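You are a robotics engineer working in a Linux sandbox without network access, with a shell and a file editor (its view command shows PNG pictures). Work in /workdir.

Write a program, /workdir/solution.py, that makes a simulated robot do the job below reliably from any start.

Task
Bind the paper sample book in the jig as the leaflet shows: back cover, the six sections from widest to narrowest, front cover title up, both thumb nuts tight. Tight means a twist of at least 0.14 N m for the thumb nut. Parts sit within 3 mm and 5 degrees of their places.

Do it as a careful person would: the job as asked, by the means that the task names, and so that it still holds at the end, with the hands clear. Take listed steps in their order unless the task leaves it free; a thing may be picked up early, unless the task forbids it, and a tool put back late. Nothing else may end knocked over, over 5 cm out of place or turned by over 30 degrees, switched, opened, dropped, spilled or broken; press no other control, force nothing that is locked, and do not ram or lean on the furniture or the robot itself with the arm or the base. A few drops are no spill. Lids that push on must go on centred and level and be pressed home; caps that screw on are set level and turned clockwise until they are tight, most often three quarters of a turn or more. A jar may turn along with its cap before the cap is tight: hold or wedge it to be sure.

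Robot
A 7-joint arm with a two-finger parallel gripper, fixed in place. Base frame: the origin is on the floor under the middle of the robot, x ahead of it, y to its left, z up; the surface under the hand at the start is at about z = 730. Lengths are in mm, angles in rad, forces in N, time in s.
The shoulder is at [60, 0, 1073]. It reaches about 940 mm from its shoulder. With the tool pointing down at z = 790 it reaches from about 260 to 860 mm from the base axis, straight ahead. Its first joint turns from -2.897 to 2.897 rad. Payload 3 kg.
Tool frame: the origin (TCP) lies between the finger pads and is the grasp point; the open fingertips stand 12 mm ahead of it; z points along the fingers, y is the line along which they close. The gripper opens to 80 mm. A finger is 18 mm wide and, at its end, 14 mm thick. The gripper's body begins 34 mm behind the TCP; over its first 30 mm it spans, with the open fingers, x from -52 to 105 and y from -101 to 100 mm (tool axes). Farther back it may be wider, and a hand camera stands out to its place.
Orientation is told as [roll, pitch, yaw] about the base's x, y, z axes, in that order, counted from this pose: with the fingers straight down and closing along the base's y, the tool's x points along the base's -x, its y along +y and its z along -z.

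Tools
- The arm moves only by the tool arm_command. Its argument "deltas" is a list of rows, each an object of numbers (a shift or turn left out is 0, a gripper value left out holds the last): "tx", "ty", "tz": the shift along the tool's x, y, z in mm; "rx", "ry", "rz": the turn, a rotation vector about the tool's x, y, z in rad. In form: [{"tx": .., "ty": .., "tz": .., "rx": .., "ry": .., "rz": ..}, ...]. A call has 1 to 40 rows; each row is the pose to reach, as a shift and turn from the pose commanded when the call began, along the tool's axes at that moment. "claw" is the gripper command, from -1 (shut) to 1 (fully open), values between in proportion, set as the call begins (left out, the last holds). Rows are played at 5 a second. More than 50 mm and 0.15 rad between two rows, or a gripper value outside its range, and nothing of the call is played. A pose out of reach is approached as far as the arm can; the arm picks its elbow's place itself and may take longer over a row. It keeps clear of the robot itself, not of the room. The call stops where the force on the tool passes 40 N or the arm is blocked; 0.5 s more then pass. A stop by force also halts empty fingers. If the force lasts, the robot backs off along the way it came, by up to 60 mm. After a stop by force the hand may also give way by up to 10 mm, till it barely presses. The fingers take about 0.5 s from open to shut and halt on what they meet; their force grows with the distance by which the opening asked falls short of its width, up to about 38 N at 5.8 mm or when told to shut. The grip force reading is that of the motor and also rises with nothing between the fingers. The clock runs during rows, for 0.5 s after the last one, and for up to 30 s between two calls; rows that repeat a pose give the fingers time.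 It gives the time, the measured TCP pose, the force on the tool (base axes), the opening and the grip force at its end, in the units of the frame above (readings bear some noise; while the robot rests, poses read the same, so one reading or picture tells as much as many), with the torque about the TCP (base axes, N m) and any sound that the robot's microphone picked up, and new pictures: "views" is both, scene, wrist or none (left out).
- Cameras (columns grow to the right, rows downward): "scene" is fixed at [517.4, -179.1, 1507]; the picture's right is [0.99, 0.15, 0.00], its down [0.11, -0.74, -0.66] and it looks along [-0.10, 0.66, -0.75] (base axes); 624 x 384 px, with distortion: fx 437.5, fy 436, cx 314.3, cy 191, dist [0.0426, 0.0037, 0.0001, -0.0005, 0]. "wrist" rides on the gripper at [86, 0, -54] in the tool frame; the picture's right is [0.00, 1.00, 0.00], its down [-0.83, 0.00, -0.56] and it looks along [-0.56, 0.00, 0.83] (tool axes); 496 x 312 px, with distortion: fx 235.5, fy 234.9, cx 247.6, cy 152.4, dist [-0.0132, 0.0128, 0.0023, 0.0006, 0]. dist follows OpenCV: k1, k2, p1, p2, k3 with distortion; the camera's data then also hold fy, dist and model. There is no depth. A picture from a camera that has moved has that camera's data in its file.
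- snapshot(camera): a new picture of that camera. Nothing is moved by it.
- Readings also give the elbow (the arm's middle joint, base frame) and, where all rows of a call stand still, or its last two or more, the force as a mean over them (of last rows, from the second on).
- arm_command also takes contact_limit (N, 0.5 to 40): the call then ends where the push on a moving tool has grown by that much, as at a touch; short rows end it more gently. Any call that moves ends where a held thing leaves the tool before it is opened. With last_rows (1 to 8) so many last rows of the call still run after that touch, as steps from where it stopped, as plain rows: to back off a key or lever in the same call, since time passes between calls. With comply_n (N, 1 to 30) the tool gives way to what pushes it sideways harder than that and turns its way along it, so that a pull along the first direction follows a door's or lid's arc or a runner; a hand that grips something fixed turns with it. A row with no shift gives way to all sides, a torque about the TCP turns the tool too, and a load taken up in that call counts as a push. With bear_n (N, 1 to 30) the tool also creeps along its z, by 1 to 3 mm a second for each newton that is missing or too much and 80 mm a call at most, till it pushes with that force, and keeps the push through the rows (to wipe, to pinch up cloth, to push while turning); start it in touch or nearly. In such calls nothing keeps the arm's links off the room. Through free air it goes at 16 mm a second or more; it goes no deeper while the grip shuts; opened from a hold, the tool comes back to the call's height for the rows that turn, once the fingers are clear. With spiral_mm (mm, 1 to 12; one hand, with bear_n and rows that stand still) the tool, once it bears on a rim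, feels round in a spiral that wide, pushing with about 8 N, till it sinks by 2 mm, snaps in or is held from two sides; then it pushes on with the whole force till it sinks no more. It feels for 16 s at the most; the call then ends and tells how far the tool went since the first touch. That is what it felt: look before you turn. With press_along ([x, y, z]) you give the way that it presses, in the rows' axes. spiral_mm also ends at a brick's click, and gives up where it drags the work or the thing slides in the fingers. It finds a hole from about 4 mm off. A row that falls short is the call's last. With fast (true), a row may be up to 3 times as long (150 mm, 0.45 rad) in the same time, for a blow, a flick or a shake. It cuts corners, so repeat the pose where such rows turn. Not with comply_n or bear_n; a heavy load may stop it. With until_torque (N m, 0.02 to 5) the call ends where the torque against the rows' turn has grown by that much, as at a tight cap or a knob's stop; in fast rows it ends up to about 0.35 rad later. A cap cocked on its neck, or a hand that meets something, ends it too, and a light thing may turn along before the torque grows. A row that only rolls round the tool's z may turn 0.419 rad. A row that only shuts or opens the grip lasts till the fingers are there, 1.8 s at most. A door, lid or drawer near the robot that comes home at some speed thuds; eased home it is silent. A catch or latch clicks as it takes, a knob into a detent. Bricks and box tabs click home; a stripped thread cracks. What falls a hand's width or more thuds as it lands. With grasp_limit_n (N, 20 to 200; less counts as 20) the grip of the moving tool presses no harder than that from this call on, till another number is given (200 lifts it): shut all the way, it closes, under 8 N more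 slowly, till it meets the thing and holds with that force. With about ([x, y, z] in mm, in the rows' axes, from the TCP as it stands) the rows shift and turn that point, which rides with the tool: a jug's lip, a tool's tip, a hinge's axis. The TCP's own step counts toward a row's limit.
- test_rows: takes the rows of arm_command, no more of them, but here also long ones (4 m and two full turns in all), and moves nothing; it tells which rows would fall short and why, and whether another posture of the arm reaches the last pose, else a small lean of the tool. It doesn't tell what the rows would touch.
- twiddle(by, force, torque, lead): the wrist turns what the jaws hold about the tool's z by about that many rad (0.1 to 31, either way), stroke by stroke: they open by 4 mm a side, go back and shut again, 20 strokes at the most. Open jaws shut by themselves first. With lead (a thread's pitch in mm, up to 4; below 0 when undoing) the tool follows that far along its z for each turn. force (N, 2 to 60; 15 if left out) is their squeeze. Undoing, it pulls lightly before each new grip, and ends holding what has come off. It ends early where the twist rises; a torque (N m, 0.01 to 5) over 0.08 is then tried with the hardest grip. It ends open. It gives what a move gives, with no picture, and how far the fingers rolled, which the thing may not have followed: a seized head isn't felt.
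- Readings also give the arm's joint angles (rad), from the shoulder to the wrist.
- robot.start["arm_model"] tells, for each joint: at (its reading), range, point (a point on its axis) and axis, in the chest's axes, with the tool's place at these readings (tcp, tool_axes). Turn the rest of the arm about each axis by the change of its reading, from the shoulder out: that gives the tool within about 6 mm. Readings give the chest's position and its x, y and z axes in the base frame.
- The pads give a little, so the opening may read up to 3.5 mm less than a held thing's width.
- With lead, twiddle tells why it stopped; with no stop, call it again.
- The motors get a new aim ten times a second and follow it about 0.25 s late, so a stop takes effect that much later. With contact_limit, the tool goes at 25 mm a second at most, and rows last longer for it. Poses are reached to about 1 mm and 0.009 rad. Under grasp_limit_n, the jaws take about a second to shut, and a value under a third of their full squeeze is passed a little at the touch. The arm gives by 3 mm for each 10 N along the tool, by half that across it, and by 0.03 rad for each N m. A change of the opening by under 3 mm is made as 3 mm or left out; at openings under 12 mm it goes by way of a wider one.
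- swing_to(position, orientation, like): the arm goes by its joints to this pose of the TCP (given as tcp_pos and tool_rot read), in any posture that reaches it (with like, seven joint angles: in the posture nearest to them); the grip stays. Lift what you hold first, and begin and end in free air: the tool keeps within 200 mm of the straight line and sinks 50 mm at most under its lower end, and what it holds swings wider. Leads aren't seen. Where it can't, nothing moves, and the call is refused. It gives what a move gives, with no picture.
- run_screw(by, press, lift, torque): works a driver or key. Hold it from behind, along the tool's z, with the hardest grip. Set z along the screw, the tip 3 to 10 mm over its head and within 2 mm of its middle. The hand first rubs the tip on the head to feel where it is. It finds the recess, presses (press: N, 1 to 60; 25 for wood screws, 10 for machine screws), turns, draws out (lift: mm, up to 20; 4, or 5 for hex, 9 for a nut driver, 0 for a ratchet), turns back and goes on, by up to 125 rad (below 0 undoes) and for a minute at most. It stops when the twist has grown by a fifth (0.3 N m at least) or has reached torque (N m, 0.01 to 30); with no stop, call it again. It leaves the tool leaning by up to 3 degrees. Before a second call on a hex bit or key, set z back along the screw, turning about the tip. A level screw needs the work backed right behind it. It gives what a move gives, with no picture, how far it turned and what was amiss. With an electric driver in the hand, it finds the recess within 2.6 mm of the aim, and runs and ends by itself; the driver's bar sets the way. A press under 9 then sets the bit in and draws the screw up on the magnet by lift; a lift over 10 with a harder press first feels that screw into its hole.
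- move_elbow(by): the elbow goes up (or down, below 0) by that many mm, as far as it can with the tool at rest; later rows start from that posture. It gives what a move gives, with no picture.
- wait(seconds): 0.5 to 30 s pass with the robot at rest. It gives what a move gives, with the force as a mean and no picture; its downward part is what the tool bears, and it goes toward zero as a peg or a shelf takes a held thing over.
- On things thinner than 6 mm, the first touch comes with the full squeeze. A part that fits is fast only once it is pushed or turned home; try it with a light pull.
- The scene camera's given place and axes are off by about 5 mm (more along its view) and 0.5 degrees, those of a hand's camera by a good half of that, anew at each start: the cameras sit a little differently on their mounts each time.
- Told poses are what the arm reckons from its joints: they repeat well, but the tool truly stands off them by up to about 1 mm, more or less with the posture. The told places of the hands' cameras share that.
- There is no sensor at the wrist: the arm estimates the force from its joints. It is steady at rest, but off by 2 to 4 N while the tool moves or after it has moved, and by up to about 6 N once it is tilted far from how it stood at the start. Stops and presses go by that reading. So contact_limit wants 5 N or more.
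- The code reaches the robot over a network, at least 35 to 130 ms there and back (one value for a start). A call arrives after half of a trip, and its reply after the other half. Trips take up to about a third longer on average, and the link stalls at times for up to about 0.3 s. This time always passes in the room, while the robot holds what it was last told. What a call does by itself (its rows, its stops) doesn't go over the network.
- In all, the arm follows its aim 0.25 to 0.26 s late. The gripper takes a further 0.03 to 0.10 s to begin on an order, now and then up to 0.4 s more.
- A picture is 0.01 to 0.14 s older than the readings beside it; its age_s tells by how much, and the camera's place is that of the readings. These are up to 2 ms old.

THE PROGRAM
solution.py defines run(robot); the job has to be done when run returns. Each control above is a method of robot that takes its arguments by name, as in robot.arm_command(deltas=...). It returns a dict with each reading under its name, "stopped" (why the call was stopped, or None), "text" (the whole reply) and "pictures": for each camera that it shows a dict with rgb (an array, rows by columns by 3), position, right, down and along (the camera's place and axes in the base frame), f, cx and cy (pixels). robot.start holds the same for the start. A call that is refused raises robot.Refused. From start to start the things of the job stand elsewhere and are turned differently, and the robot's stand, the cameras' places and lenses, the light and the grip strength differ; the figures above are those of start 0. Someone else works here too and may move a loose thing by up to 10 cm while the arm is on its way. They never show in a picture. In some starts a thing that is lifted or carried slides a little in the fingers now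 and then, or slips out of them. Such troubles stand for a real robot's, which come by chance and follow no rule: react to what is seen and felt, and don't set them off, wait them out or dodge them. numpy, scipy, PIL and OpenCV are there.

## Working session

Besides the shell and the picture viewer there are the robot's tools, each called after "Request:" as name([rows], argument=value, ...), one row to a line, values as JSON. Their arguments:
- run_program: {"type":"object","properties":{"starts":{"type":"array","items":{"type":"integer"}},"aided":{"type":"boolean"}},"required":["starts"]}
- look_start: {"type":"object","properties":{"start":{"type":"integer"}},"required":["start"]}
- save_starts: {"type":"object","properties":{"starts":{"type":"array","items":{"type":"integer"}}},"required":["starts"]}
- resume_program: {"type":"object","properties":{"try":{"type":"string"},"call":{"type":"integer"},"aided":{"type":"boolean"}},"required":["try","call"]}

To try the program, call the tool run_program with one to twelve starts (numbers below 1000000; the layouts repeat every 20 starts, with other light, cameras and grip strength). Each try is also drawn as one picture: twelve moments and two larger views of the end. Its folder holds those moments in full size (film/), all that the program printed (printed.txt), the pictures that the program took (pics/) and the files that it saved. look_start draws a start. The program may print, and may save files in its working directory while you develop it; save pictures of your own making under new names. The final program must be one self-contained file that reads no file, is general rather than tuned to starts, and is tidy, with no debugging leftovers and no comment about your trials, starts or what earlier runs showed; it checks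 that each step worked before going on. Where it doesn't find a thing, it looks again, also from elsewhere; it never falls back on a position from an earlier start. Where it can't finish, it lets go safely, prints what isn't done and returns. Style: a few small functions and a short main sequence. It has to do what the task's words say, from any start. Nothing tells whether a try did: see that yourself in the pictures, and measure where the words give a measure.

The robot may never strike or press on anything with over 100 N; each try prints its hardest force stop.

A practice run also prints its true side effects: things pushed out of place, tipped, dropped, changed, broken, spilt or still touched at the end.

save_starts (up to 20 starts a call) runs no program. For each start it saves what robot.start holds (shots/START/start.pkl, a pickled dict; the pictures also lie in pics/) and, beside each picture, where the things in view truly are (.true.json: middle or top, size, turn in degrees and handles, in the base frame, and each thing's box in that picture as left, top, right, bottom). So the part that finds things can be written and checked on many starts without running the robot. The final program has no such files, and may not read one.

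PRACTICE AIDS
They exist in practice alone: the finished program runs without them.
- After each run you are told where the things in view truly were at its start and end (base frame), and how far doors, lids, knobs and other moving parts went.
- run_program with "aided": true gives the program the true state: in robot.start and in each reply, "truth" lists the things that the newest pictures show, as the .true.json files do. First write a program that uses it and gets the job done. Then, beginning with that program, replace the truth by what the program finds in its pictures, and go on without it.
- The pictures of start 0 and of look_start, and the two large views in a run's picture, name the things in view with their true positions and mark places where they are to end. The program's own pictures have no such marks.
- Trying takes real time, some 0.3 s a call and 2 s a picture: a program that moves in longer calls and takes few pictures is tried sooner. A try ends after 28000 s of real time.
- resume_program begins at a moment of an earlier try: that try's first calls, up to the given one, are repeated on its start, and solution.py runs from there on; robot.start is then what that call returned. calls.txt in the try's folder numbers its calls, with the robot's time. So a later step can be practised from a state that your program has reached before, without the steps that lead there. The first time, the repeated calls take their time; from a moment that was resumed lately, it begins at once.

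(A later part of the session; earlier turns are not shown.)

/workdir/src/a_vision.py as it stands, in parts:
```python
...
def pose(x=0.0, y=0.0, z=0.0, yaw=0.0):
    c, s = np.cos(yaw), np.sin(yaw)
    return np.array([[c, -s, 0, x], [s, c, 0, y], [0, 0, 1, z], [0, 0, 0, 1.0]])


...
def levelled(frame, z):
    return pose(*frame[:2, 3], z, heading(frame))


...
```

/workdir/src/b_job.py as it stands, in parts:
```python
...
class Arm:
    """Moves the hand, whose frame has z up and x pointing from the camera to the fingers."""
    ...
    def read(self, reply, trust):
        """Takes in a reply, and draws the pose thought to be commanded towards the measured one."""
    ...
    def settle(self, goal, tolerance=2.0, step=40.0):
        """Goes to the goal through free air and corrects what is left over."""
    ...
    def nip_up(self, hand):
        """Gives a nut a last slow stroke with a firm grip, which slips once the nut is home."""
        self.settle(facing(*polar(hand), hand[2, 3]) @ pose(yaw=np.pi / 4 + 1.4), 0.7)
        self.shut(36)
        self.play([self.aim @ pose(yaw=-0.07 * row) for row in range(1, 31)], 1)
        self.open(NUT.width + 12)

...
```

View /workdir/v/jigcheck.png

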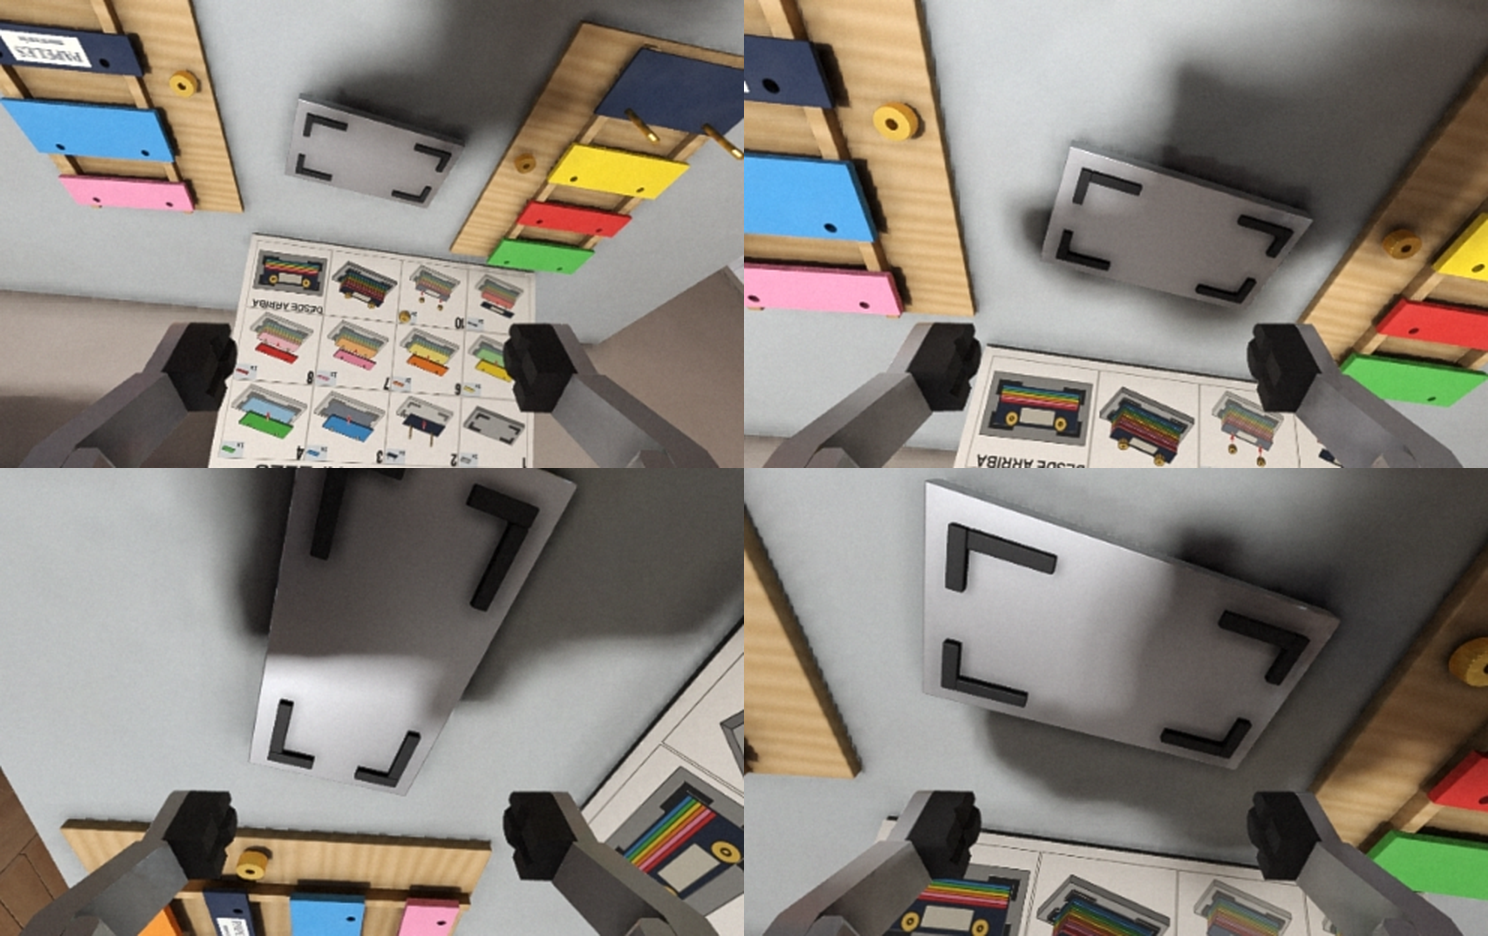

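Request:
run_program(starts=[301,302,303,304,306,307,308,309,310,312,313,314])

```text
start 301: the program ran to its end; ended at 990 s after 538 calls; force stops 0; side effects: none; picture: runs/024_start301/film.png
truly, at the start (base frame, mm): binding jig middle [402.0, 579.0, 739.0], turned 50.0 degrees; back cover middle [125.0, 661.0, 775.0], turned -52.0 degrees; blue paper section middle [590.0, 387.0, 752.0], turned -50.0 degrees; green paper section middle [311.0, 805.0, 752.0], turned -52.0 degrees; yellow paper section middle [192.0, 713.0, 752.0], turned -52.0 degrees; orange paper section middle [479.0, 293.0, 752.0], turned -50.0 degrees; pink paper section middle [651.0, 439.0, 752.0], turned -50.0 degrees; red paper section middle [251.0, 758.0, 752.0], turned -52.0 degrees; front cover middle [532.0, 338.0, 751.0], turned -50.0 degrees; thumb nut middle [260.0, 644.0, 745.0], turned -52.0 degrees; thumb nut middle [487.0, 425.0, 745.0], turned -50.0 degrees; right paper board middle [551.0, 381.0, 739.0], turned -50.0 degrees
truly, at the end (base frame, mm): binding jig middle [402.0, 579.0, 739.0], turned 50.0 degrees; back cover middle [402.0, 579.0, 770.0], turned -131.0 degrees; blue paper section middle [403.0, 579.0, 751.0], turned -131.0 degrees; green paper section middle [405.0, 578.0, 757.0], turned -131.0 degrees; yellow paper section middle [406.0, 576.0, 763.0], turned -131.0 degrees; orange paper section middle [408.0, 575.0, 769.0], turned -131.0 degrees; pink paper section middle [409.0, 574.0, 775.0], turned -131.0 degrees; red paper section middle [410.0, 572.0, 781.0], turned -131.0 degrees; front cover middle [412.0, 571.0, 786.0], turned -131.0 degrees; thumb nut middle [391.0, 536.0, 794.0], turned -103.0 degrees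; thumb nut middle [443.0, 596.0, 794.0], turned -66.0 degrees; left paper board middle [229.0, 716.0, 739.0], turned -52.0 degrees; sample book leaflet middle [635.0, 723.0, 863.0], turned -44.0 degrees; right paper board middle [551.0, 381.0, 739.0], turned -50.0 degrees
The book is bound.

start 302: the program ran to its end; ended at 1230 s after 660 calls; force stops 0; side effects: none; picture: runs/024_start302/film.png
truly, at the start (base frame, mm): binding jig middle [495.0, 537.0, 739.0], turned -45.0 degrees; back cover middle [226.0, 655.0, 775.0], turned -54.0 degrees; blue paper section middle [692.0, 362.0, 752.0], turned -50.0 degrees; green paper section middle [417.0, 792.0, 752.0], turned -54.0 degrees; yellow paper section middle [295.0, 704.0, 752.0], turned -54.0 degrees; orange paper section middle [580.0, 269.0, 752.0], turned -50.0 degrees; pink paper section middle [754.0, 413.0, 752.0], turned -50.0 degrees; red paper section middle [355.0, 747.0, 752.0], turned -54.0 degrees; front cover middle [634.0, 313.0, 751.0], turned -50.0 degrees; thumb nut middle [372.0, 633.0, 745.0], turned -85.0 degrees; thumb nut middle [589.0, 401.0, 745.0], turned -50.0 degrees
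truly, at the end (base frame, mm): binding jig middle [495.0, 537.0, 739.0], turned -45.0 degrees; back cover middle [495.0, 538.0, 770.0], turned -45.0 degrees; blue paper section middle [495.0, 538.0, 751.0], turned -46.0 degrees; green paper section middle [497.0, 540.0, 757.0], turned -46.0 degrees; yellow paper section middle [498.0, 541.0, 763.0], turned -46.0 degrees; orange paper section middle [500.0, 543.0, 769.0], turned -46.0 degrees; pink paper section middle [501.0, 544.0, 775.0], turned -46.0 degrees; red paper section middle [503.0, 546.0, 781.0], turned -45.0 degrees; front cover middle [504.0, 547.0, 786.0], turned -45.0 degrees; thumb nut middle [537.0, 523.0, 794.0], turned -138.0 degrees; thumb nut middle [481.0, 580.0, 794.0], turned -58.0 degrees; left paper board middle [337.0, 711.0, 739.0], turned -52.0 degrees; right paper board middle [653.0, 356.0, 739.0], turned -50.0 degrees; sample book leaflet middle [696.0, 739.0, 863.0], turned -45.0 degrees
Setback: the back cover slipped out of the fingers
Setback: the thumb nut can't be seen where it should be
The book is bound.

start 303: the program ran to its end; ended at 1053 s after 576 calls; force stops 0; side effects: none; picture: runs/024_start303/film.png
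truly, at the start (base frame, mm): binding jig middle [438.0, 438.0, 739.0], turned 50.0 degrees; back cover middle [181.0, 554.0, 775.0], turned -37.0 degrees; blue paper section middle [641.0, 290.0, 752.0], turned -43.0 degrees; green paper section middle [324.0, 741.0, 752.0], turned -37.0 degrees; yellow paper section middle [233.0, 622.0, 752.0], turned -37.0 degrees; orange paper section middle [541.0, 183.0, 752.0], turned -43.0 degrees; pink paper section middle [695.0, 349.0, 752.0], turned -43.0 degrees; red paper section middle [278.0, 680.0, 752.0], turned -37.0 degrees; front cover middle [589.0, 234.0, 751.0], turned -43.0 degrees; thumb nut middle [316.0, 572.0, 745.0], turned -37.0 degrees; thumb nut middle [534.0, 316.0, 745.0], turned -43.0 degrees; right paper board middle [603.0, 279.0, 739.0], turned -43.0 degrees
truly, at the end (base frame, mm): binding jig middle [438.0, 438.0, 739.0], turned 50.0 degrees; back cover middle [438.0, 438.0, 770.0], turned -130.0 degrees; blue paper section middle [439.0, 438.0, 751.0], turned -130.0 degrees; green paper section middle [441.0, 436.0, 757.0], turned -130.0 degrees; yellow paper section middle [442.0, 436.0, 763.0], turned -130.0 degrees; orange paper section middle [444.0, 434.0, 769.0], turned -130.0 degrees; pink paper section middle [445.0, 433.0, 775.0], turned -130.0 degrees; red paper section middle [447.0, 432.0, 781.0], turned -129.0 degrees; front cover middle [448.0, 431.0, 786.0], turned -130.0 degrees; thumb nut middle [428.0, 395.0, 794.0], turned -78.0 degrees; thumb nut middle [479.0, 456.0, 794.0], turned -49.0 degrees; left paper board middle [268.0, 634.0, 739.0], turned -37.0 degrees; sample book leaflet middle [626.0, 668.0, 863.0], turned -45.0 degrees; right paper board middle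 [602.0, 279.0, 739.0], turned -43.0 degrees
The book is bound.

start 304: the program ran to its end; ended at 1022 s after 545 calls; force stops 0; side effects: none; picture: runs/024_start304/film.png
truly, at the start (base frame, mm): binding jig middle [318.0, 573.0, 739.0], turned -45.0 degrees; back cover middle [65.0, 665.0, 775.0], turned -43.0 degrees; blue paper section middle [516.0, 416.0, 752.0], turned -50.0 degrees; green paper section middle [226.0, 836.0, 752.0], turned -43.0 degrees; yellow paper section middle [123.0, 727.0, 752.0], turned -43.0 degrees; orange paper section middle [404.0, 322.0, 752.0], turned -50.0 degrees; pink paper section middle [577.0, 467.0, 752.0], turned -50.0 degrees; red paper section middle [173.0, 781.0, 752.0], turned -43.0 degrees; front cover middle [458.0, 367.0, 751.0], turned -50.0 degrees; thumb nut middle [200.0, 669.0, 745.0], turned -43.0 degrees; thumb nut middle [413.0, 454.0, 745.0], turned -50.0 degrees; right paper board middle [477.0, 409.0, 739.0], turned -50.0 degrees; sample book leaflet middle [500.0, 774.0, 863.0], turned -45.0 degrees
truly, at the end (base frame, mm): binding jig middle [318.0, 573.0, 739.0], turned -45.0 degrees; back cover middle [318.0, 573.0, 770.0], turned -45.0 degrees; blue paper section middle [318.0, 573.0, 751.0], turned -46.0 degrees; green paper section middle [320.0, 576.0, 757.0], turned -46.0 degrees; yellow paper section middle [321.0, 577.0, 763.0], turned -46.0 degrees; orange paper section middle [323.0, 578.0, 769.0], turned -46.0 degrees; pink paper section middle [324.0, 579.0, 775.0], turned -45.0 degrees; red paper section middle [326.0, 580.0, 781.0], turned -45.0 degrees; front cover middle [327.0, 582.0, 786.0], turned -45.0 degrees; thumb nut middle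 [360.0, 558.0, 794.0], turned -104.0 degrees; thumb nut middle [304.0, 615.0, 794.0], turned 9.0 degrees; left paper board middle [159.0, 736.0, 739.0], turned -43.0 degrees; right paper board middle [477.0, 409.0, 739.0], turned -50.0 degrees; sample book leaflet middle [500.0, 774.0, 863.0], turned -45.0 degrees
The book is bound.

start 306: the program ran to its end; ended at 974 s after 515 calls; force stops 0; side effects: none; picture: runs/024_start306/film.png
truly, at the start (base frame, mm): binding jig middle [570.0, 105.0, 739.0], turned 36.0 degrees; back cover middle [453.0, 392.0, 775.0], turned -92.0 degrees; blue paper section middle [599.0, -156.0, 752.0], turned -103.0 degrees; green paper section middle [687.0, 382.0, 752.0], turned -92.0 degrees; yellow paper section middle [538.0, 388.0, 752.0], turned -92.0 degrees; orange paper section middle [457.0, -124.0, 752.0], turned -103.0 degrees; pink paper section middle [677.0, -174.0, 752.0], turned -103.0 degrees; red paper section middle [612.0, 385.0, 752.0], turned -92.0 degrees; front cover middle [525.0, -139.0, 751.0], turned -103.0 degrees; thumb nut middle [544.0, 292.0, 745.0], turned -92.0 degrees; thumb nut middle [567.0, -50.0, 745.0], turned -103.0 degrees; right paper board middle [570.0, -129.0, 739.0], turned -103.0 degrees
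truly, at the end (base frame, mm): binding jig middle [570.0, 105.0, 739.0], turned 36.0 degrees; back cover middle [571.0, 105.0, 770.0], turned -145.0 degrees; blue paper section middle [571.0, 105.0, 751.0], turned -145.0 degrees; green paper section middle [572.0, 103.0, 757.0], turned -145.0 degrees; yellow paper section middle [573.0, 101.0, 763.0], turned -145.0 degrees; orange paper section middle [574.0, 100.0, 769.0], turned -145.0 degrees; pink paper section middle [576.0, 99.0, 775.0], turned -145.0 degrees; red paper section middle [577.0, 97.0, 781.0], turned -145.0 degrees; front cover middle [578.0, 96.0, 786.0], turned -145.0 degrees; thumb nut middle [549.0, 66.0, 794.0], turned 162.0 degrees; thumb nut middle [615.0, 112.0, 794.0], turned -161.0 degrees; left paper board middle [568.0, 367.0, 739.0], turned -92.0 degrees; sample book leaflet middle [863.0, 139.0, 863.0], turned -89.0 degrees; right paper board middle [571.0, -129.0, 739.0], turned -103.0 degrees
The book is bound.

start 307: the program ran to its end; ended at 1196 s after 650 calls; force stops 0; side effects: none; picture: runs/024_start307/film.png
truly, at the start (base frame, mm): binding jig middle [495.0, 537.0, 739.0], turned -45.0 degrees; back cover middle [251.0, 623.0, 775.0], turned -37.0 degrees; blue paper section middle [693.0, 391.0, 752.0], turned -49.0 degrees; green paper section middle [391.0, 812.0, 752.0], turned -37.0 degrees; yellow paper section middle [302.0, 691.0, 752.0], turned -37.0 degrees; orange paper section middle [583.0, 295.0, 752.0], turned -49.0 degrees; pink paper section middle [754.0, 443.0, 752.0], turned -49.0 degrees; red paper section middle [346.0, 751.0, 752.0], turned -37.0 degrees; front cover middle [636.0, 341.0, 751.0], turned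 -49.0 degrees; thumb nut middle [386.0, 643.0, 745.0], turned -37.0 degrees; thumb nut middle [590.0, 428.0, 745.0], turned -49.0 degrees
truly, at the end (base frame, mm): binding jig middle [495.0, 537.0, 739.0], turned -45.0 degrees; back cover middle [495.0, 538.0, 770.0], turned -45.0 degrees; blue paper section middle [495.0, 538.0, 751.0], turned -46.0 degrees; green paper section middle [497.0, 539.0, 757.0], turned -46.0 degrees; yellow paper section middle [499.0, 541.0, 763.0], turned -46.0 degrees; orange paper section middle [499.0, 543.0, 769.0], turned -46.0 degrees; pink paper section middle [500.0, 544.0, 775.0], turned -46.0 degrees; red paper section middle [502.0, 545.0, 781.0], turned -46.0 degrees; front cover middle [504.0, 547.0, 786.0], turned -46.0 degrees; thumb nut middle [537.0, 523.0, 794.0], turned -85.0 degrees; thumb nut middle [481.0, 580.0, 794.0], turned -69.0 degrees; left paper board middle [336.0, 704.0, 739.0], turned -37.0 degrees; right paper board middle [654.0, 384.0, 739.0], turned -49.0 degrees; sample book leaflet middle [696.0, 739.0, 863.0], turned -45.0 degrees
Setback: the back cover slipped out of the fingers
Setback: the green section slipped out of the fingers
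The book is bound.

start 308: the program ran to its end; ended at 1144 s after 617 calls; force stops 0; side effects: none; picture: runs/024_start308/film.png
truly, at the start (base frame, mm): binding jig middle [424.0, 467.0, 739.0], turned -45.0 degrees; back cover middle [176.0, 563.0, 775.0], turned -41.0 degrees; blue paper section middle [652.0, 286.0, 752.0], turned -31.0 degrees; green paper section middle [331.0, 740.0, 752.0], turned -41.0 degrees; yellow paper section middle [232.0, 627.0, 752.0], turned -41.0 degrees; orange paper section middle [576.0, 161.0, 752.0], turned -31.0 degrees; pink paper section middle [693.0, 355.0, 752.0], turned -31.0 degrees; red paper section middle [281.0, 682.0, 752.0], turned -41.0 degrees; front cover middle [612.0, 221.0, 751.0], turned -31.0 degrees; thumb nut middle [311.0, 572.0, 745.0], turned -41.0 degrees; thumb nut middle [542.0, 290.0, 745.0], turned -31.0 degrees; left paper board middle [268.0, 637.0, 739.0], turned -41.0 degrees
truly, at the end (base frame, mm): binding jig middle [408.0, 387.0, 739.0], turned -45.0 degrees; back cover middle [408.0, 387.0, 770.0], turned -45.0 degrees; blue paper section middle [408.0, 388.0, 751.0], turned -45.0 degrees; green paper section middle [409.0, 388.0, 757.0], turned -45.0 degrees; yellow paper section middle [411.0, 391.0, 763.0], turned -46.0 degrees; orange paper section middle [412.0, 392.0, 769.0], turned -45.0 degrees; pink paper section middle [414.0, 393.0, 775.0], turned -45.0 degrees; red paper section middle [415.0, 394.0, 781.0], turned -45.0 degrees; front cover middle [416.0, 396.0, 786.0], turned -45.0 degrees; thumb nut middle [450.0, 373.0, 794.0], turned -86.0 degrees; thumb nut middle [394.0, 430.0, 794.0], turned -39.0 degrees; right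 paper board middle [617.0, 268.0, 739.0], turned -31.0 degrees; left paper board middle [268.0, 637.0, 739.0], turned -41.0 degrees; sample book leaflet middle [608.0, 681.0, 863.0], turned -46.0 degrees
Setback: the views of the jig don't agree
The book is bound.

start 309: the program ran to its end; ended at 1097 s after 567 calls; force stops 0; side effects: none; picture: runs/024_start309/film.png
truly, at the start (base frame, mm): binding jig middle [354.0, 608.0, 739.0], turned -45.0 degrees; back cover middle [89.0, 702.0, 775.0], turned -53.0 degrees; blue paper section middle [580.0, 426.0, 752.0], turned -32.0 degrees; green paper section middle [276.0, 845.0, 752.0], turned -53.0 degrees; yellow paper section middle [157.0, 754.0, 752.0], turned -53.0 degrees; orange paper section middle [501.0, 302.0, 752.0], turned -32.0 degrees; pink paper section middle [623.0, 493.0, 752.0], turned -32.0 degrees; red paper section middle [216.0, 799.0, 752.0], turned -53.0 degrees; front cover middle [539.0, 362.0, 751.0], turned -32.0 degrees; thumb nut middle [223.0, 684.0, 745.0], turned -53.0 degrees; thumb nut middle [470.0, 432.0, 745.0], turned -32.0 degrees; right paper board middle [545.0, 408.0, 739.0], turned -32.0 degrees
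truly, at the end (base frame, mm): binding jig middle [354.0, 608.0, 739.0], turned -45.0 degrees; back cover middle [353.0, 608.0, 770.0], turned -45.0 degrees; blue paper section middle [354.0, 609.0, 751.0], turned -46.0 degrees; green paper section middle [356.0, 610.0, 757.0], turned -45.0 degrees; yellow paper section middle [358.0, 612.0, 763.0], turned -46.0 degrees; orange paper section middle [359.0, 614.0, 769.0], turned -46.0 degrees; pink paper section middle [360.0, 615.0, 775.0], turned -46.0 degrees; red paper section middle [361.0, 616.0, 781.0], turned -46.0 degrees; front cover middle [362.0, 618.0, 786.0], turned -46.0 degrees; thumb nut middle [396.0, 594.0, 794.0], turned -118.0 degrees; thumb nut middle [340.0, 651.0, 794.0], turned -54.0 degrees; left paper board middle [194.0, 757.0, 739.0], turned -53.0 degrees; sample book leaflet middle [628.0, 725.0, 863.0], turned -45.0 degrees; right paper board middle [545.0, 408.0, 739.0], turned -32.0 degrees
Setback: the thumb nut slipped out of the fingers
The book is bound.

start 310: the program ran to its end; ended at 1036 s after 564 calls; force stops 0; side effects: none; picture: runs/024_start310/film.png
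truly, at the start (base frame, mm): binding jig middle [573.0, -402.0, 739.0], turned 121.0 degrees; back cover middle [641.0, -157.0, 775.0], turned -136.0 degrees; blue paper section middle [386.0, -623.0, 752.0], turned -144.0 degrees; green paper section middle [804.0, -327.0, 752.0], turned -136.0 degrees; yellow paper section middle [700.0, -218.0, 752.0], turned -136.0 degrees; orange paper section middle [301.0, -504.0, 752.0], turned -144.0 degrees; pink paper section middle [432.0, -688.0, 752.0], turned -144.0 degrees; red paper section middle [751.0, -272.0, 752.0], turned -136.0 degrees; front cover middle [342.0, -561.0, 751.0], turned -144.0 degrees; thumb nut middle [638.0, -293.0, 745.0], turned -136.0 degrees; thumb nut middle [433.0, -523.0, 745.0], turned -144.0 degrees; left paper board middle [707.0, -255.0, 739.0], turned -136.0 degrees
truly, at the end (base frame, mm): binding jig middle [574.0, -403.0, 739.0], turned 121.0 degrees; back cover middle [574.0, -403.0, 770.0], turned 121.0 degrees; blue paper section middle [573.0, -404.0, 751.0], turned 120.0 degrees; green paper section middle [572.0, -404.0, 757.0], turned 120.0 degrees; yellow paper section middle [569.0, -405.0, 763.0], turned 121.0 degrees; orange paper section middle [568.0, -406.0, 769.0], turned 120.0 degrees; pink paper section middle [566.0, -407.0, 775.0], turned 120.0 degrees; red paper section middle [564.0, -409.0, 781.0], turned 121.0 degrees; front cover middle [563.0, -409.0, 786.0], turned 121.0 degrees; thumb nut middle [536.0, -379.0, 794.0], turned -174.0 degrees; thumb nut middle [577.0, -448.0, 794.0], turned -173.0 degrees; left paper board middle [707.0, -255.0, 739.0], turned -136.0 degrees; sample book leaflet middle [739.0, -626.0, 863.0], turned -135.0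 degrees; right paper board middle [382.0, -584.0, 739.0], turned -144.0 degrees
Setback: the thumb nut can't be seen where it should be
The book is bound.

start 312: the program ran to its end; ended at 951 s after 501 calls; force stops 0; side effects: none; picture: runs/024_start312/film.png
truly, at the start (base frame, mm): binding jig middle [354.0, 467.0, 739.0], turned -45.0 degrees; back cover middle [99.0, 561.0, 775.0], turned -43.0 degrees; blue paper section middle [535.0, 307.0, 752.0], turned -47.0 degrees; green paper section middle [260.0, 732.0, 752.0], turned -43.0 degrees; yellow paper section middle [157.0, 623.0, 752.0], turned -43.0 degrees; orange paper section middle [427.0, 208.0, 752.0], turned -47.0 degrees; pink paper section middle [594.0, 361.0, 752.0], turned -47.0 degrees; red paper section middle [208.0, 677.0, 752.0], turned -43.0 degrees; front cover middle [479.0, 256.0, 751.0], turned -47.0 degrees; thumb nut middle [234.0, 565.0, 745.0], turned -43.0 degrees; thumb nut middle [430.0, 341.0, 745.0], turned -47.0 degrees; left paper board middle [193.0, 632.0, 739.0], turned -43.0 degrees
truly, at the end (base frame, mm): binding jig middle [354.0, 467.0, 739.0], turned -45.0 degrees; back cover middle [354.0, 467.0, 770.0], turned -45.0 degrees; blue paper section middle [354.0, 468.0, 751.0], turned -45.0 degrees; green paper section middle [356.0, 468.0, 757.0], turned -46.0 degrees; yellow paper section middle [358.0, 470.0, 763.0], turned -46.0 degrees; orange paper section middle [359.0, 472.0, 769.0], turned -46.0 degrees; pink paper section middle [360.0, 472.0, 775.0], turned -46.0 degrees; red paper section middle [361.0, 475.0, 781.0], turned -46.0 degrees; front cover middle [363.0, 476.0, 786.0], turned -46.0 degrees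; thumb nut middle [396.0, 452.0, 794.0], turned -86.0 degrees; thumb nut middle [340.0, 509.0, 794.0], turned -58.0 degrees; left paper board middle [193.0, 632.0, 739.0], turned -43.0 degrees; right paper board middle [496.0, 299.0, 739.0], turned -47.0 degrees; sample book leaflet middle [588.0, 633.0, 863.0], turned -45.0 degrees
The book is bound.

start 313: the program ran to its end; ended at 1044 s after 566 calls; force stops 0; side effects: none; picture: runs/024_start313/film.png
truly, at the start (base frame, mm): binding jig middle [374.0, 544.0, 739.0], turned 38.0 degrees; back cover middle [74.0, 647.0, 775.0], turned -55.0 degrees; blue paper section middle [579.0, 361.0, 752.0], turned -38.0 degrees; green paper section middle [267.0, 782.0, 752.0], turned -55.0 degrees; yellow paper section middle [144.0, 696.0, 752.0], turned -55.0 degrees; orange paper section middle [490.0, 246.0, 752.0], turned -38.0 degrees; pink paper section middle [628.0, 425.0, 752.0], turned -38.0 degrees; red paper section middle [204.0, 739.0, 752.0], turned -55.0 degrees; front cover middle [533.0, 301.0, 751.0], turned -38.0 degrees; thumb nut middle [208.0, 624.0, 745.0], turned -55.0 degrees; thumb nut middle [470.0, 378.0, 745.0], turned -38.0 degrees; left paper board middle [181.0, 697.0, 739.0], turned -55.0 degrees
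truly, at the end (base frame, mm): binding jig middle [374.0, 544.0, 739.0], turned 38.0 degrees; back cover middle [374.0, 543.0, 770.0], turned 38.0 degrees; blue paper section middle [373.0, 543.0, 751.0], turned 38.0 degrees; green paper section middle [372.0, 546.0, 757.0], turned 38.0 degrees; yellow paper section middle [371.0, 547.0, 763.0], turned 38.0 degrees; orange paper section middle [370.0, 549.0, 769.0], turned 38.0 degrees; pink paper section middle [369.0, 550.0, 775.0], turned 38.0 degrees; red paper section middle [367.0, 552.0, 781.0], turned 38.0 degrees; front cover middle [366.0, 554.0, 786.0], turned 38.0 degrees; thumb nut middle [393.0, 584.0, 794.0], turned -17.0 degrees; thumb nut middle [330.0, 535.0, 794.0], turned 28.0 degrees; left paper board middle [181.0, 697.0, 739.0], turned -55.0 degrees; sample book leaflet middle [518.0, 774.0, 863.0], turned -45.0 degrees; right paper board middle [543.0, 346.0, 739.0], turned -38.0 degrees
Setback: the back cover slipped out of the fingers
Stopped: a place is out of reach. Not done: thumb nut.

start 314: the program ran to its end; ended at 1029 s after 567 calls; force stops 0; side effects: none; picture: runs/024_start314/film.png
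truly, at the start (base frame, mm): binding jig middle [297.0, 568.0, 739.0], turned 134.0 degrees; back cover middle [54.0, 660.0, 775.0], turned -45.0 degrees; blue paper section middle [513.0, 404.0, 752.0], turned -60.0 degrees; green paper section middle [220.0, 826.0, 752.0], turned -45.0 degrees; yellow paper section middle [114.0, 720.0, 752.0], turned -45.0 degrees; orange paper section middle [386.0, 330.0, 752.0], turned -60.0 degrees; pink paper section middle [582.0, 444.0, 752.0], turned -60.0 degrees; red paper section middle [166.0, 772.0, 752.0], turned -45.0 degrees; front cover middle [447.0, 366.0, 751.0], turned -60.0 degrees; thumb nut middle [190.0, 660.0, 745.0], turned -45.0 degrees; thumb nut middle [418.0, 460.0, 745.0], turned -60.0 degrees; right paper board middle [473.0, 404.0, 739.0], turned -60.0 degrees
truly, at the end (base frame, mm): binding jig middle [297.0, 568.0, 739.0], turned 134.0 degrees; back cover middle [297.0, 569.0, 770.0], turned -46.0 degrees; blue paper section middle [297.0, 570.0, 751.0], turned -46.0 degrees; green paper section middle [299.0, 571.0, 757.0], turned -46.0 degrees; yellow paper section middle [300.0, 573.0, 763.0], turned -46.0 degrees; orange paper section middle [301.0, 574.0, 769.0], turned -46.0 degrees; pink paper section middle [303.0, 575.0, 775.0], turned -46.0 degrees; red paper section middle [304.0, 576.0, 781.0], turned -46.0 degrees; front cover middle [305.0, 578.0, 786.0], turned -46.0 degrees; thumb nut middle [339.0, 554.0, 794.0], turned -99.0 degrees; thumb nut middle [284.0, 611.0, 794.0], turned 7.0 degrees; left paper board middle [150.0, 728.0, 739.0], turned -45.0 degrees; right paper board middle [473.0, 404.0, 739.0], turned -60.0 degrees; sample book leaflet middle [467.0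, 819.0, 863.0], turned -43.0 degrees
The book is bound.
```

```bash
cd /workdir/runs/024_start313; tail -75 calls.txt | tr '\n' ';'; echo; cat printed.txt; ls pics | tail -12
```

```text
492 663.2 s arm_command;493 665.2 s arm_command;494 704.1 s twiddle;495 704.9 s arm_command;496 750.8 s twiddle;497 751.5 s arm_command;498 798.0 s twiddle;499 798.8 s arm_command;500 799.6 s arm_command;501 813.4 s twiddle;502 814.2 s arm_command;503 821.7 s arm_command;504 822.9 s arm_command;505 829.4 s arm_command;506 830.6 s arm_command;507 831.5 s arm_command;508 836.3 s arm_command;509 837.7 s arm_command;510 838.7 s wait;511 838.8 s snapshot;512 840.1 s move_elbow;513 841.1 s arm_command;514 842.1 s wait;515 842.2 s snapshot;516 847.4 s arm_command;517 848.5 s wait;518 848.5 s snapshot;519 849.7 s arm_command;520 850.7 s wait;521 850.8 s snapshot;522 852.2 s arm_command;523 852.9 s arm_command;524 854.1 s arm_command;525 855.1 s wait;526 855.2 s snapshot;527 856.4 s arm_command;528 858.7 s arm_command;529 860.1 s arm_command;530 861.4 s arm_command;531 863.4 s arm_command;532 864.4 s wait;533 864.5 s snapshot;534 865.6 s arm_command;535 866.6 s wait;536 866.7 s snapshot;537 871.5 s arm_command;538 873.5 s arm_command;539 912.7 s twiddle;540 913.5 s arm_command;541 959.3 s twiddle;542 960.0 s arm_command;543 1006.1 s twiddle;544 1006.8 s arm_command;545 1022.0 s twiddle;546 1022.7 s arm_command;547 1023.7 s arm_command;548 1024.5 s arm_command;549 1025.3 s arm_command;550 1026.0 s arm_command;551 1027.2 s arm_command;552 1028.0 s arm_command;553 1028.9 s arm_command;554 1029.9 s arm_command;555 1030.7 s move_elbow;556 1031.5 s arm_command;557 1032.2 s arm_command;558 1033.0 s arm_command;559 1033.8 s arm_command;560 1034.6 s move_elbow;561 1035.4 s arm_command;562 1038.5 s arm_command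;563 1040.3 s arm_command;564 1041.4 s arm_command;565 1042.6 s arm_command;566 1043.6 s arm_command;
Setback: the back cover slipped out of the fingers
Stopped: a place is out of reach. Not done: thumb nut.
567_wrist.json
567_wrist.png
570_wrist.json
570_wrist.png
573_wrist.json
573_wrist.png
578_wrist.json
578_wrist.png
585_wrist.json
585_wrist.png
588_wrist.json
588_wrist.png
```

View /workdir/runs/024_start313/film.png

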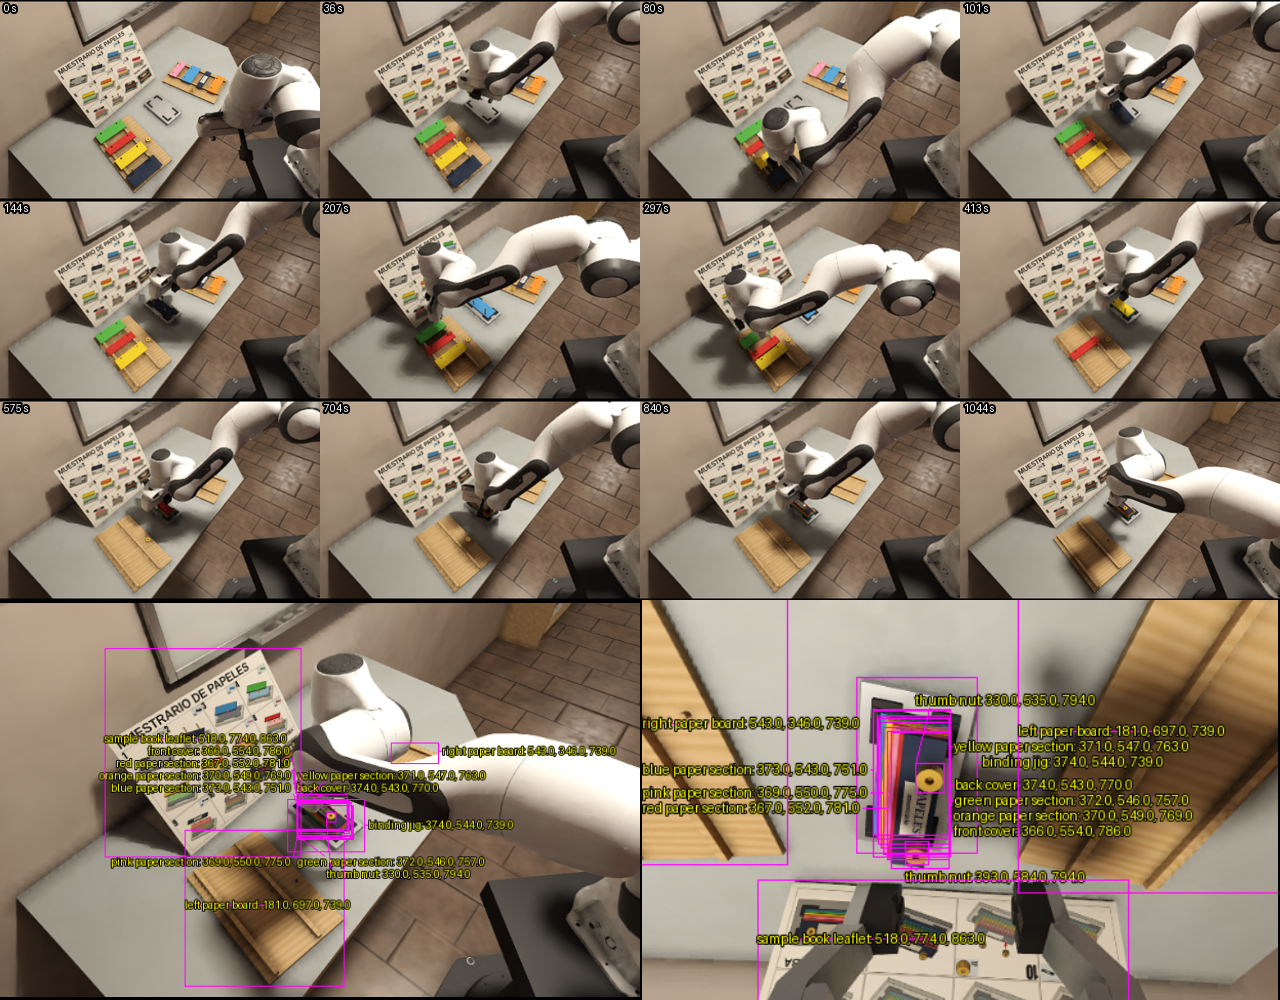

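```bash
cd /workdir; cat src/c_debug.py; grep -n -A3 twiddle runs/021_start119/trace.txt | cut -c1-420 | head -60
```

```text
# ---- development hooks ----
import sys, pickle, time
_T0=time.time(); _TRUE={}
sys.path.insert(0,'/workdir/dev')
import dbg
from dbg import p6
np.set_printoptions(precision=2,suppress=True,linewidth=200)
_M=sys.modules.get(__name__)
_F=open('trace.txt','w'); _S={'n':0,'t':0,'arm':None,'pic':0}; _LOG=[]
def _tr(*a): print(f"[{_S['n']} {_S['t']:.0f}s {(time.time()-_T0)/60:.1f}m]",*a,file=_F,flush=True)
def _truth(items):
    _S['truth']=items
    for t in items:
        key=(tuple(t['centre']),t['yaw'],t['tilt']); olds=_TRUE.setdefault(t['name'],[])
        same=lambda o: norm(np.subtract(o[0],key[0]))<1.8 and abs(o[1]-key[1])<1.5 and abs(o[2]-key[2])<1.5
        if not any(same(o) for o in olds[-(3 if 'nut' in t['name'] else 1):]):
            if olds: _tr('    TRUE',t['name'],*key)
            olds.append(key)
class _R:
    def __init__(s,r): s.r=r; s.start=r.start; s.Refused=r.Refused
    def __getattr__(s,k):
        f=getattr(s.r,k)
        def g(**kw):
            r=f(**kw); _S['n']+=1; _S['t']=r.get('time',_S['t']) or _S['t']
            if r.get('stopped'): _tr('STOP',k,r['stopped'][11:110].replace('the force on the tool changed by as much as was asked; the commanded pose now lies on the','touch')[:70],r.get('tcp_pos'),r.get('force'),r.get('gripper_width'))
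            extra={a:b for a,b in r.items() if a not in ('stopped','text','time','tcp_pos','tool_rot','force','wrist_torque','gripper_width','grip_force','joint angles','elbow','chest position','chest axes','pictures','truth','taken','mean force','stops so far') and not a.startswith(('joints allow','stopped in','out of reach' if k=='move_elbow' else 'zz'))}
            if extra: _tr('EXTRA',k,extra)
            if 'spiral_mm' in kw or k=='twiddle': _tr('TEXT',' | '.join(l for l in r['text'].split('\n') if not l.startswith(('chest','elbow','joint','mean','wrist_t','time')))[:600])
            if k=='move_elbow': _tr('ELBOW',_S.get('j'),'->',r['joint angles'],r['elbow'])
            _S['j']=r.get('joint angles') or _S.get('j')
            if r.get('stopped') and 'as much as' not in r['stopped']: _tr('   joints',_S['j'])
            if k=='snapshot': _truth(r.get('truth') or [])
            return r
        return g
_look=Arm.look
def _look2(s):
    v=_look(s); v.picture['n']=_S['n']
    pickle.dump((_S['n'],{**v.picture,'rgb':(v.picture['rgb']*s.tint).round().astype(np.uint8),'tint':s.tint,'truth':_S.get('truth')},s.hand,s.opening,s.mount,s.held and s.held.name,s.grip),open('views.pkl','ab')); return v
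Arm.look=_look2
_fit=fit; _Q=[0]
def fit(part,guess,views,slack,mount_slack=None):
    w,s=_fit(part,guess,views,slack,mount_slack)
    if not _Q[0]:
        d=step_to(guess,w); _tr('  fit',part.name,p6(w),'d',np.r_[d[:3],np.degrees(d[3:])],s)
        pickle.dump(([v.picture.get('n') for v in views],part.name,guess,w,s,views[0].hidden),open('fits.pkl','ab'))
    return w,s
_rec=recognise
def recognise(view,part,middle,reach,levels,slacks=(LYING,)):
    _Q[0]+=1; sc,w=_rec(view,part,middle,reach,levels,slacks); _Q[0]-=1
    if w is not None or 10<reach<150: _tr('  recognise',part.name,NUTS.index(part) if part in NUTS else '','tumbled' if len(slacks)>1 else '',len(view),f'{sc:.2f}',w is not None and p6(w))
    return sc,w
def _wrap(cls,name,show=lambda s,r:''):
    f=getattr(cls,name)
    def g(s,*a,**k):
        args=[x.name if isinstance(x,Part) else round(x,1) for x in a if isinstance(x,(Part,int,float))]
        if name not in ('lower','close_on'): _tr(name,*args)
        try: r=f(s,*a,**k)
        except Setback as e: _tr('  !! in',name,e); raise
        if show(s,r): _tr('  ->',name,*args,show(s,r))
        return r
    setattr(cls,name,g)
_wrap(Arm,'lower',lambda s,r:f'left {r:.1f} z {s.hand[2,3]:.1f}'); _wrap(Arm,'close_on',lambda s,r:f'{s.opening} {p6(s.grip)}')
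_wrap(Bench,'overview',lambda s,r:s.leaflet is not None and p6(s.leaflet))
_wrap(Bench,'find',lambda s,r:f'{NUTS.index(r[0]) if r[0] in NUTS else str()} {p6(r[1])}')
for _n in ('look_around','take','pick','set_down','lay_flat','make_room'): _wrap(Bench,_n)
_draw=Bench.draw
def _draw2(s,p,w,sh): _tr('draw',p.name,sh); return _draw(s,p,w,sh)
Bench.draw=_draw2
_carved=carved; _bf=best_fit
def best_fit(views,part,guesses,slacks):
    top=not _Q[0]; _Q[0]+=1; sc,w=_bf(views,part,guesses,slacks); _Q[0]-=1
    if top and guesses: _tr('  carved',part.name,[p6(g) for g in guesses],f'{sc:.2f}',w is not None and p6(w))
    return sc,w
_pick=Bench.pick
def _pick2(s,p,w,g):
    if np.any(np.array(g)[[0,2]]): _tr('  grasp',np.array(g))
    return _pick(s,p,w,g)
Bench.pick=_pick2
_wrap(Bench,'way_out',lambda s,r:f'{r}')
_wrap(Book,'calibrate',lambda s,r:p6(s.arm.mount)); _wrap(Book,'holds',lambda s,r:f'{r} seat {p6(s.seat)}'); _wrap(Book,'align',lambda s,r:'grip '+p6(s.arm.grip))
_wrap(Arm,'feel_in',lambda s,r:p6(s.hand))
for _n in ('lay','fasten','let_go','retighten'): _wrap(Book,_n)
_wrap(Book,'sink',lambda s,r:f'{r}')
_run=run
def run(robot): import os; _tr(os.getcwd()); _truth(robot.start.get('truth') or []); _run(_R(robot))
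341:[443 604s 28.5m] EXTRA twiddle {'fingers rolled': 12.008, 'strokes': 5}
342-[443 604s 28.5m] TEXT tcp_pos: [418.6, 561.0, 807.9] | tool_rot: [-0.007, -0.003, 0.027] | force: [-0.5, 0.4, 0.6] | gripper_width: 30.6 | grip_force: 0.2 | fingers rolled: 12.008 | strokes: 5
343:[445 651s 33.0m] EXTRA twiddle {'fingers rolled': 12.008, 'strokes': 5}
344-[445 651s 33.0m] TEXT tcp_pos: [419.3, 560.8, 805.6] | tool_rot: [0.009, 0.002, 0.597] | force: [-1.0, 1.5, 2.2] | gripper_width: 29.6 | grip_force: 0.1 | fingers rolled: 12.008 | strokes: 5
345:[449 699s 37.3m] EXTRA twiddle {'fingers rolled': 12.008, 'strokes': 6}
346-[449 699s 37.3m] TEXT tcp_pos: [419.1, 561.0, 804.6] | tool_rot: [-0.009, 0.002, 1.14] | force: [-0.5, 0.9, 0.6] | gripper_width: 29.6 | grip_force: 0.2 | fingers rolled: 12.008 | strokes: 6
347:[451 715s 39.1m] STOP twiddle t the wrist rose to the torque asked for [418.0, 561.0, 804.4] [-0.3, 1.3, 0.6] 29.6
348:[451 715s 39.1m] EXTRA twiddle {'fingers rolled': 1.885, 'strokes': 3}
349-[451 715s 39.1m] TEXT tcp_pos: [418.0, 561.0, 804.4] | tool_rot: [0.002, 0.0, -0.204] | force: [-0.3, 1.3, 0.6] | gripper_width: 29.6 | grip_force: 0.1 | fingers rolled: 1.885 | strokes: 3 | stopped: the twist at the wrist rose to the torque asked for
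350-[451 715s 39.1m]    joints [0.977, 0.721, 0.028, 1.737, -0.028, 0.684, 1.223]
351-[453 716s 39.1m]     TRUE yellow paper section (385.0, 534.0, 763.0) -121.0 0
--
401:[517 858s 47.3m] EXTRA twiddle {'fingers rolled': 12.008, 'strokes': 5}
402-[517 858s 47.3m] TEXT tcp_pos: [376.5, 491.8, 807.2] | tool_rot: [0.012, 0.009, 0.019] | force: [-0.1, 1.0, 1.3] | gripper_width: 31.3 | grip_force: 0.1 | fingers rolled: 12.008 | strokes: 5
403:[519 906s 50.6m] EXTRA twiddle {'fingers rolled': 12.008, 'strokes': 5}
404-[519 906s 50.6m] TEXT tcp_pos: [378.4, 492.5, 805.7] | tool_rot: [0.002, 0.007, 0.579] | force: [-0.7, 1.6, 1.5] | gripper_width: 30.6 | grip_force: 0.1 | fingers rolled: 12.008 | strokes: 5
405:[521 953s 54.0m] EXTRA twiddle {'fingers rolled': 12.008, 'strokes': 6}
406-[521 953s 54.0m] TEXT tcp_pos: [377.8, 491.9, 804.1] | tool_rot: [-0.005, -0.002, 1.129] | force: [-0.4, 1.1, 0.6] | gripper_width: 29.6 | grip_force: 0.1 | fingers rolled: 12.008 | strokes: 6
407:[523 970s 55.5m] STOP twiddle t the wrist rose to the torque asked for [377.6, 492.1, 803.9] [-1.1, 1.6, 1.0] 29.6
408:[523 970s 55.5m] EXTRA twiddle {'fingers rolled': 2.269, 'strokes': 3}
409-[523 970s 55.5m] TEXT tcp_pos: [377.6, 492.1, 803.9] | tool_rot: [0.0, 0.002, -0.49] | force: [-1.1, 1.6, 1.0] | gripper_width: 29.6 | grip_force: 0.1 | fingers rolled: 2.269 | strokes: 3 | stopped: the twist at the wrist rose to the torque asked for
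410-[523 970s 55.5m]    joints [1.147, 0.546, -0.143, 2.072, 0.148, 0.532, 1.388]
411-[525 970s 55.5m]     TRUE thumb nut (377.0, 492.0, 794.0) -168.0 0
```

```bash
cd /workdir/src; cat > diag.py <<'E'

def _show(tag, r):
    print(tag, ' | '.join(l for l in r['text'].split('\n') if not l.startswith(('chest',)))[:700], flush=True)

class _V:
    def __init__(s, r): s.r = r; s.start = r.start; s.Refused = r.Refused
    def __getattr__(s, k):
        f = getattr(s.r, k)
        def g(**kw):
            r = f(**kw); _show(f"{k} {len(kw.get('deltas', []))}", r); return r
        return g

def run(robot):
    _show('start', robot.start)
    print(robot.start.keys())
    print(robot.start.get('arm_model'))
    v = _V(robot)
    arm = Arm.__new__(Arm)
    arm.robot = v; arm.mount = arm.aim = pose(); arm.tint = 1.0; arm.held = arm.grip = None; arm.last_seen = {}
    arm.read(robot.start, 1)
    here = levelled(arm.hand, arm.hand[2, 3])
    arm.settle(here, 0.7)
    try:
        arm.nip_up(here)
    except Setback as e:
        print('setback', e)
E
cat a_vision.py b_job.py diag.py > ../solution.py
```

```text
(no output)
```

Request:
resume_program(try="024_start313", call=545)

```text
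start 313: the program ran to its end; ended at 1031 s after 8 calls; force stops 0; side effects: none; picture: runs/025_start313/film.png
truly, at the start (base frame, mm): binding jig middle [374.0, 544.0, 739.0], turned 38.0 degrees; back cover middle [74.0, 647.0, 775.0], turned -55.0 degrees; blue paper section middle [579.0, 361.0, 752.0], turned -38.0 degrees; green paper section middle [267.0, 782.0, 752.0], turned -55.0 degrees; yellow paper section middle [144.0, 696.0, 752.0], turned -55.0 degrees; orange paper section middle [490.0, 246.0, 752.0], turned -38.0 degrees; pink paper section middle [628.0, 425.0, 752.0], turned -38.0 degrees; red paper section middle [204.0, 739.0, 752.0], turned -55.0 degrees; front cover middle [533.0, 301.0, 751.0], turned -38.0 degrees; thumb nut middle [208.0, 624.0, 745.0], turned -55.0 degrees; thumb nut middle [470.0, 378.0, 745.0], turned -38.0 degrees; left paper board middle [181.0, 697.0, 739.0], turned -55.0 degrees
truly, at the end (base frame, mm): binding jig middle [374.0, 544.0, 739.0], turned 38.0 degrees; back cover middle [374.0, 544.0, 770.0], turned 38.0 degrees; blue paper section middle [373.0, 544.0, 751.0], turned 38.0 degrees; green paper section middle [371.0, 546.0, 757.0], turned 38.0 degrees; yellow paper section middle [371.0, 547.0, 763.0], turned 38.0 degrees; orange paper section middle [369.0, 549.0, 769.0], turned 38.0 degrees; pink paper section middle [369.0, 550.0, 775.0], turned 38.0 degrees; red paper section middle [367.0, 552.0, 781.0], turned 38.0 degrees; front cover middle [366.0, 554.0, 786.0], turned 38.0 degrees; thumb nut middle [393.0, 584.0, 794.0], turned -17.0 degrees; sample book leaflet middle [518.0, 774.0, 863.0], turned -45.0 degrees; left paper board middle [181.0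, 697.0, 739.0], turned -55.0 degrees; right paper board middle [543.0, 346.0, 739.0], turned -38.0 degrees
6, 1.424, 2.073] | elbow: [-2.9, 320.1, 1064.9] | out of reach, approached as far as the arm can: row 1 (row 1: joint 7 at its end (1 is at the shoulder); short by 0.0 mm and 0.122 rad) | joints allow a turn about the tool's z of: [0.0, -5.585]
arm_command 7 time: 1026.8 | tcp_pos: [392.9, 583.9, 803.3] | tool_rot: [0.002, -0.002, -1.66] | force: [-0.7, 1.7, 0.6] | wrist_torque: [-0.25, -0.15, 0.15] | gripper_width: 30.5 | grip_force: 0.0 | joint angles: [2.016, 1.557, -1.426, 1.604, 1.56, 1.424, 2.073] | elbow: [-2.9, 320.1, 1064.9] | out of reach, approached as far as the arm can: row 1 (row 1: joint 7 at its end (1 is at the shoulder); short by 0.0 mm and 0.122 rad) | joints allow a turn about the tool's z of: [0.0, -5.585]
arm_command 7 time: 1027.5 | tcp_pos: [392.9, 583.9, 803.3] | tool_rot: [0.002, -0.002, -1.66] | force: [-0.7, 1.7, 0.6] | wrist_torque: [-0.27, -0.15, 0.14] | gripper_width: 30.5 | grip_force: 0.2 | joint angles: [2.016, 1.557, -1.426, 1.604, 1.56, 1.424, 2.073] | elbow: [-2.9, 320.1, 1064.9] | out of reach, approached as far as the arm can: row 1 (row 1: joint 7 at its end (1 is at the shoulder); short by 0.0 mm and 0.122 rad) | joints allow a turn about the tool's z of: [0.0, -5.585]
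arm_command 2 time: 1028.7 | tcp_pos: [392.9, 583.9, 803.3] | tool_rot: [0.002, -0.002, -1.658] | force: [-0.6, 1.6, 0.6] | mean force: [-0.58, 1.58, 0.59] | wrist_torque: [-0.29, -0.13, 0.15] | gripper_width: 18.8 | grip_force: 29.0 | joint angles: [2.016, 1.557, -1.426, 1.604, 1.56, 1.424, 2.073] | elbow: [-2.9, 320.1, 1064.9] | joints allow a turn about the tool's z of: [0.0, -5.585]
arm_command 30 time: 1029.5 | tcp_pos: [392.9, 583.9, 803.3] | tool_rot: [0.002, -0.002, -1.658] | force: [-0.6, 1.6, 0.6] | wrist_torque: [-0.3, -0.13, 0.15] | gripper_width: 18.8 | grip_force: 29.5 | joint angles: [2.016, 1.557, -1.426, 1.604, 1.56, 1.424, 2.073] | elbow: [-2.9, 320.1, 1064.9] | out of reach, approached as far as the arm can: row 1 (row 1: joint 7 at its end (1 is at the shoulder); short by 0.0 mm and 0.07 rad) | joints allow a turn about the tool's z of: [0.0, -5.585]
arm_command 2 time: 1030.6 | tcp_pos: [392.9, 583.9, 803.3] | tool_rot: [0.002, -0.002, -1.66] | force: [-0.7, 1.7, 0.5] | mean force: [-0.69, 1.64, 0.52] | wrist_torque: [-0.29, -0.13, 0.14] | gripper_width: 31.6 | grip_force: 0.0 | joint angles: [2.016, 1.557, -1.426, 1.604, 1.56, 1.424, 2.073] | elbow: [-2.9, 320.1, 1064.9] | joints allow a turn about the tool's z of: [0.0, -5.585]
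```

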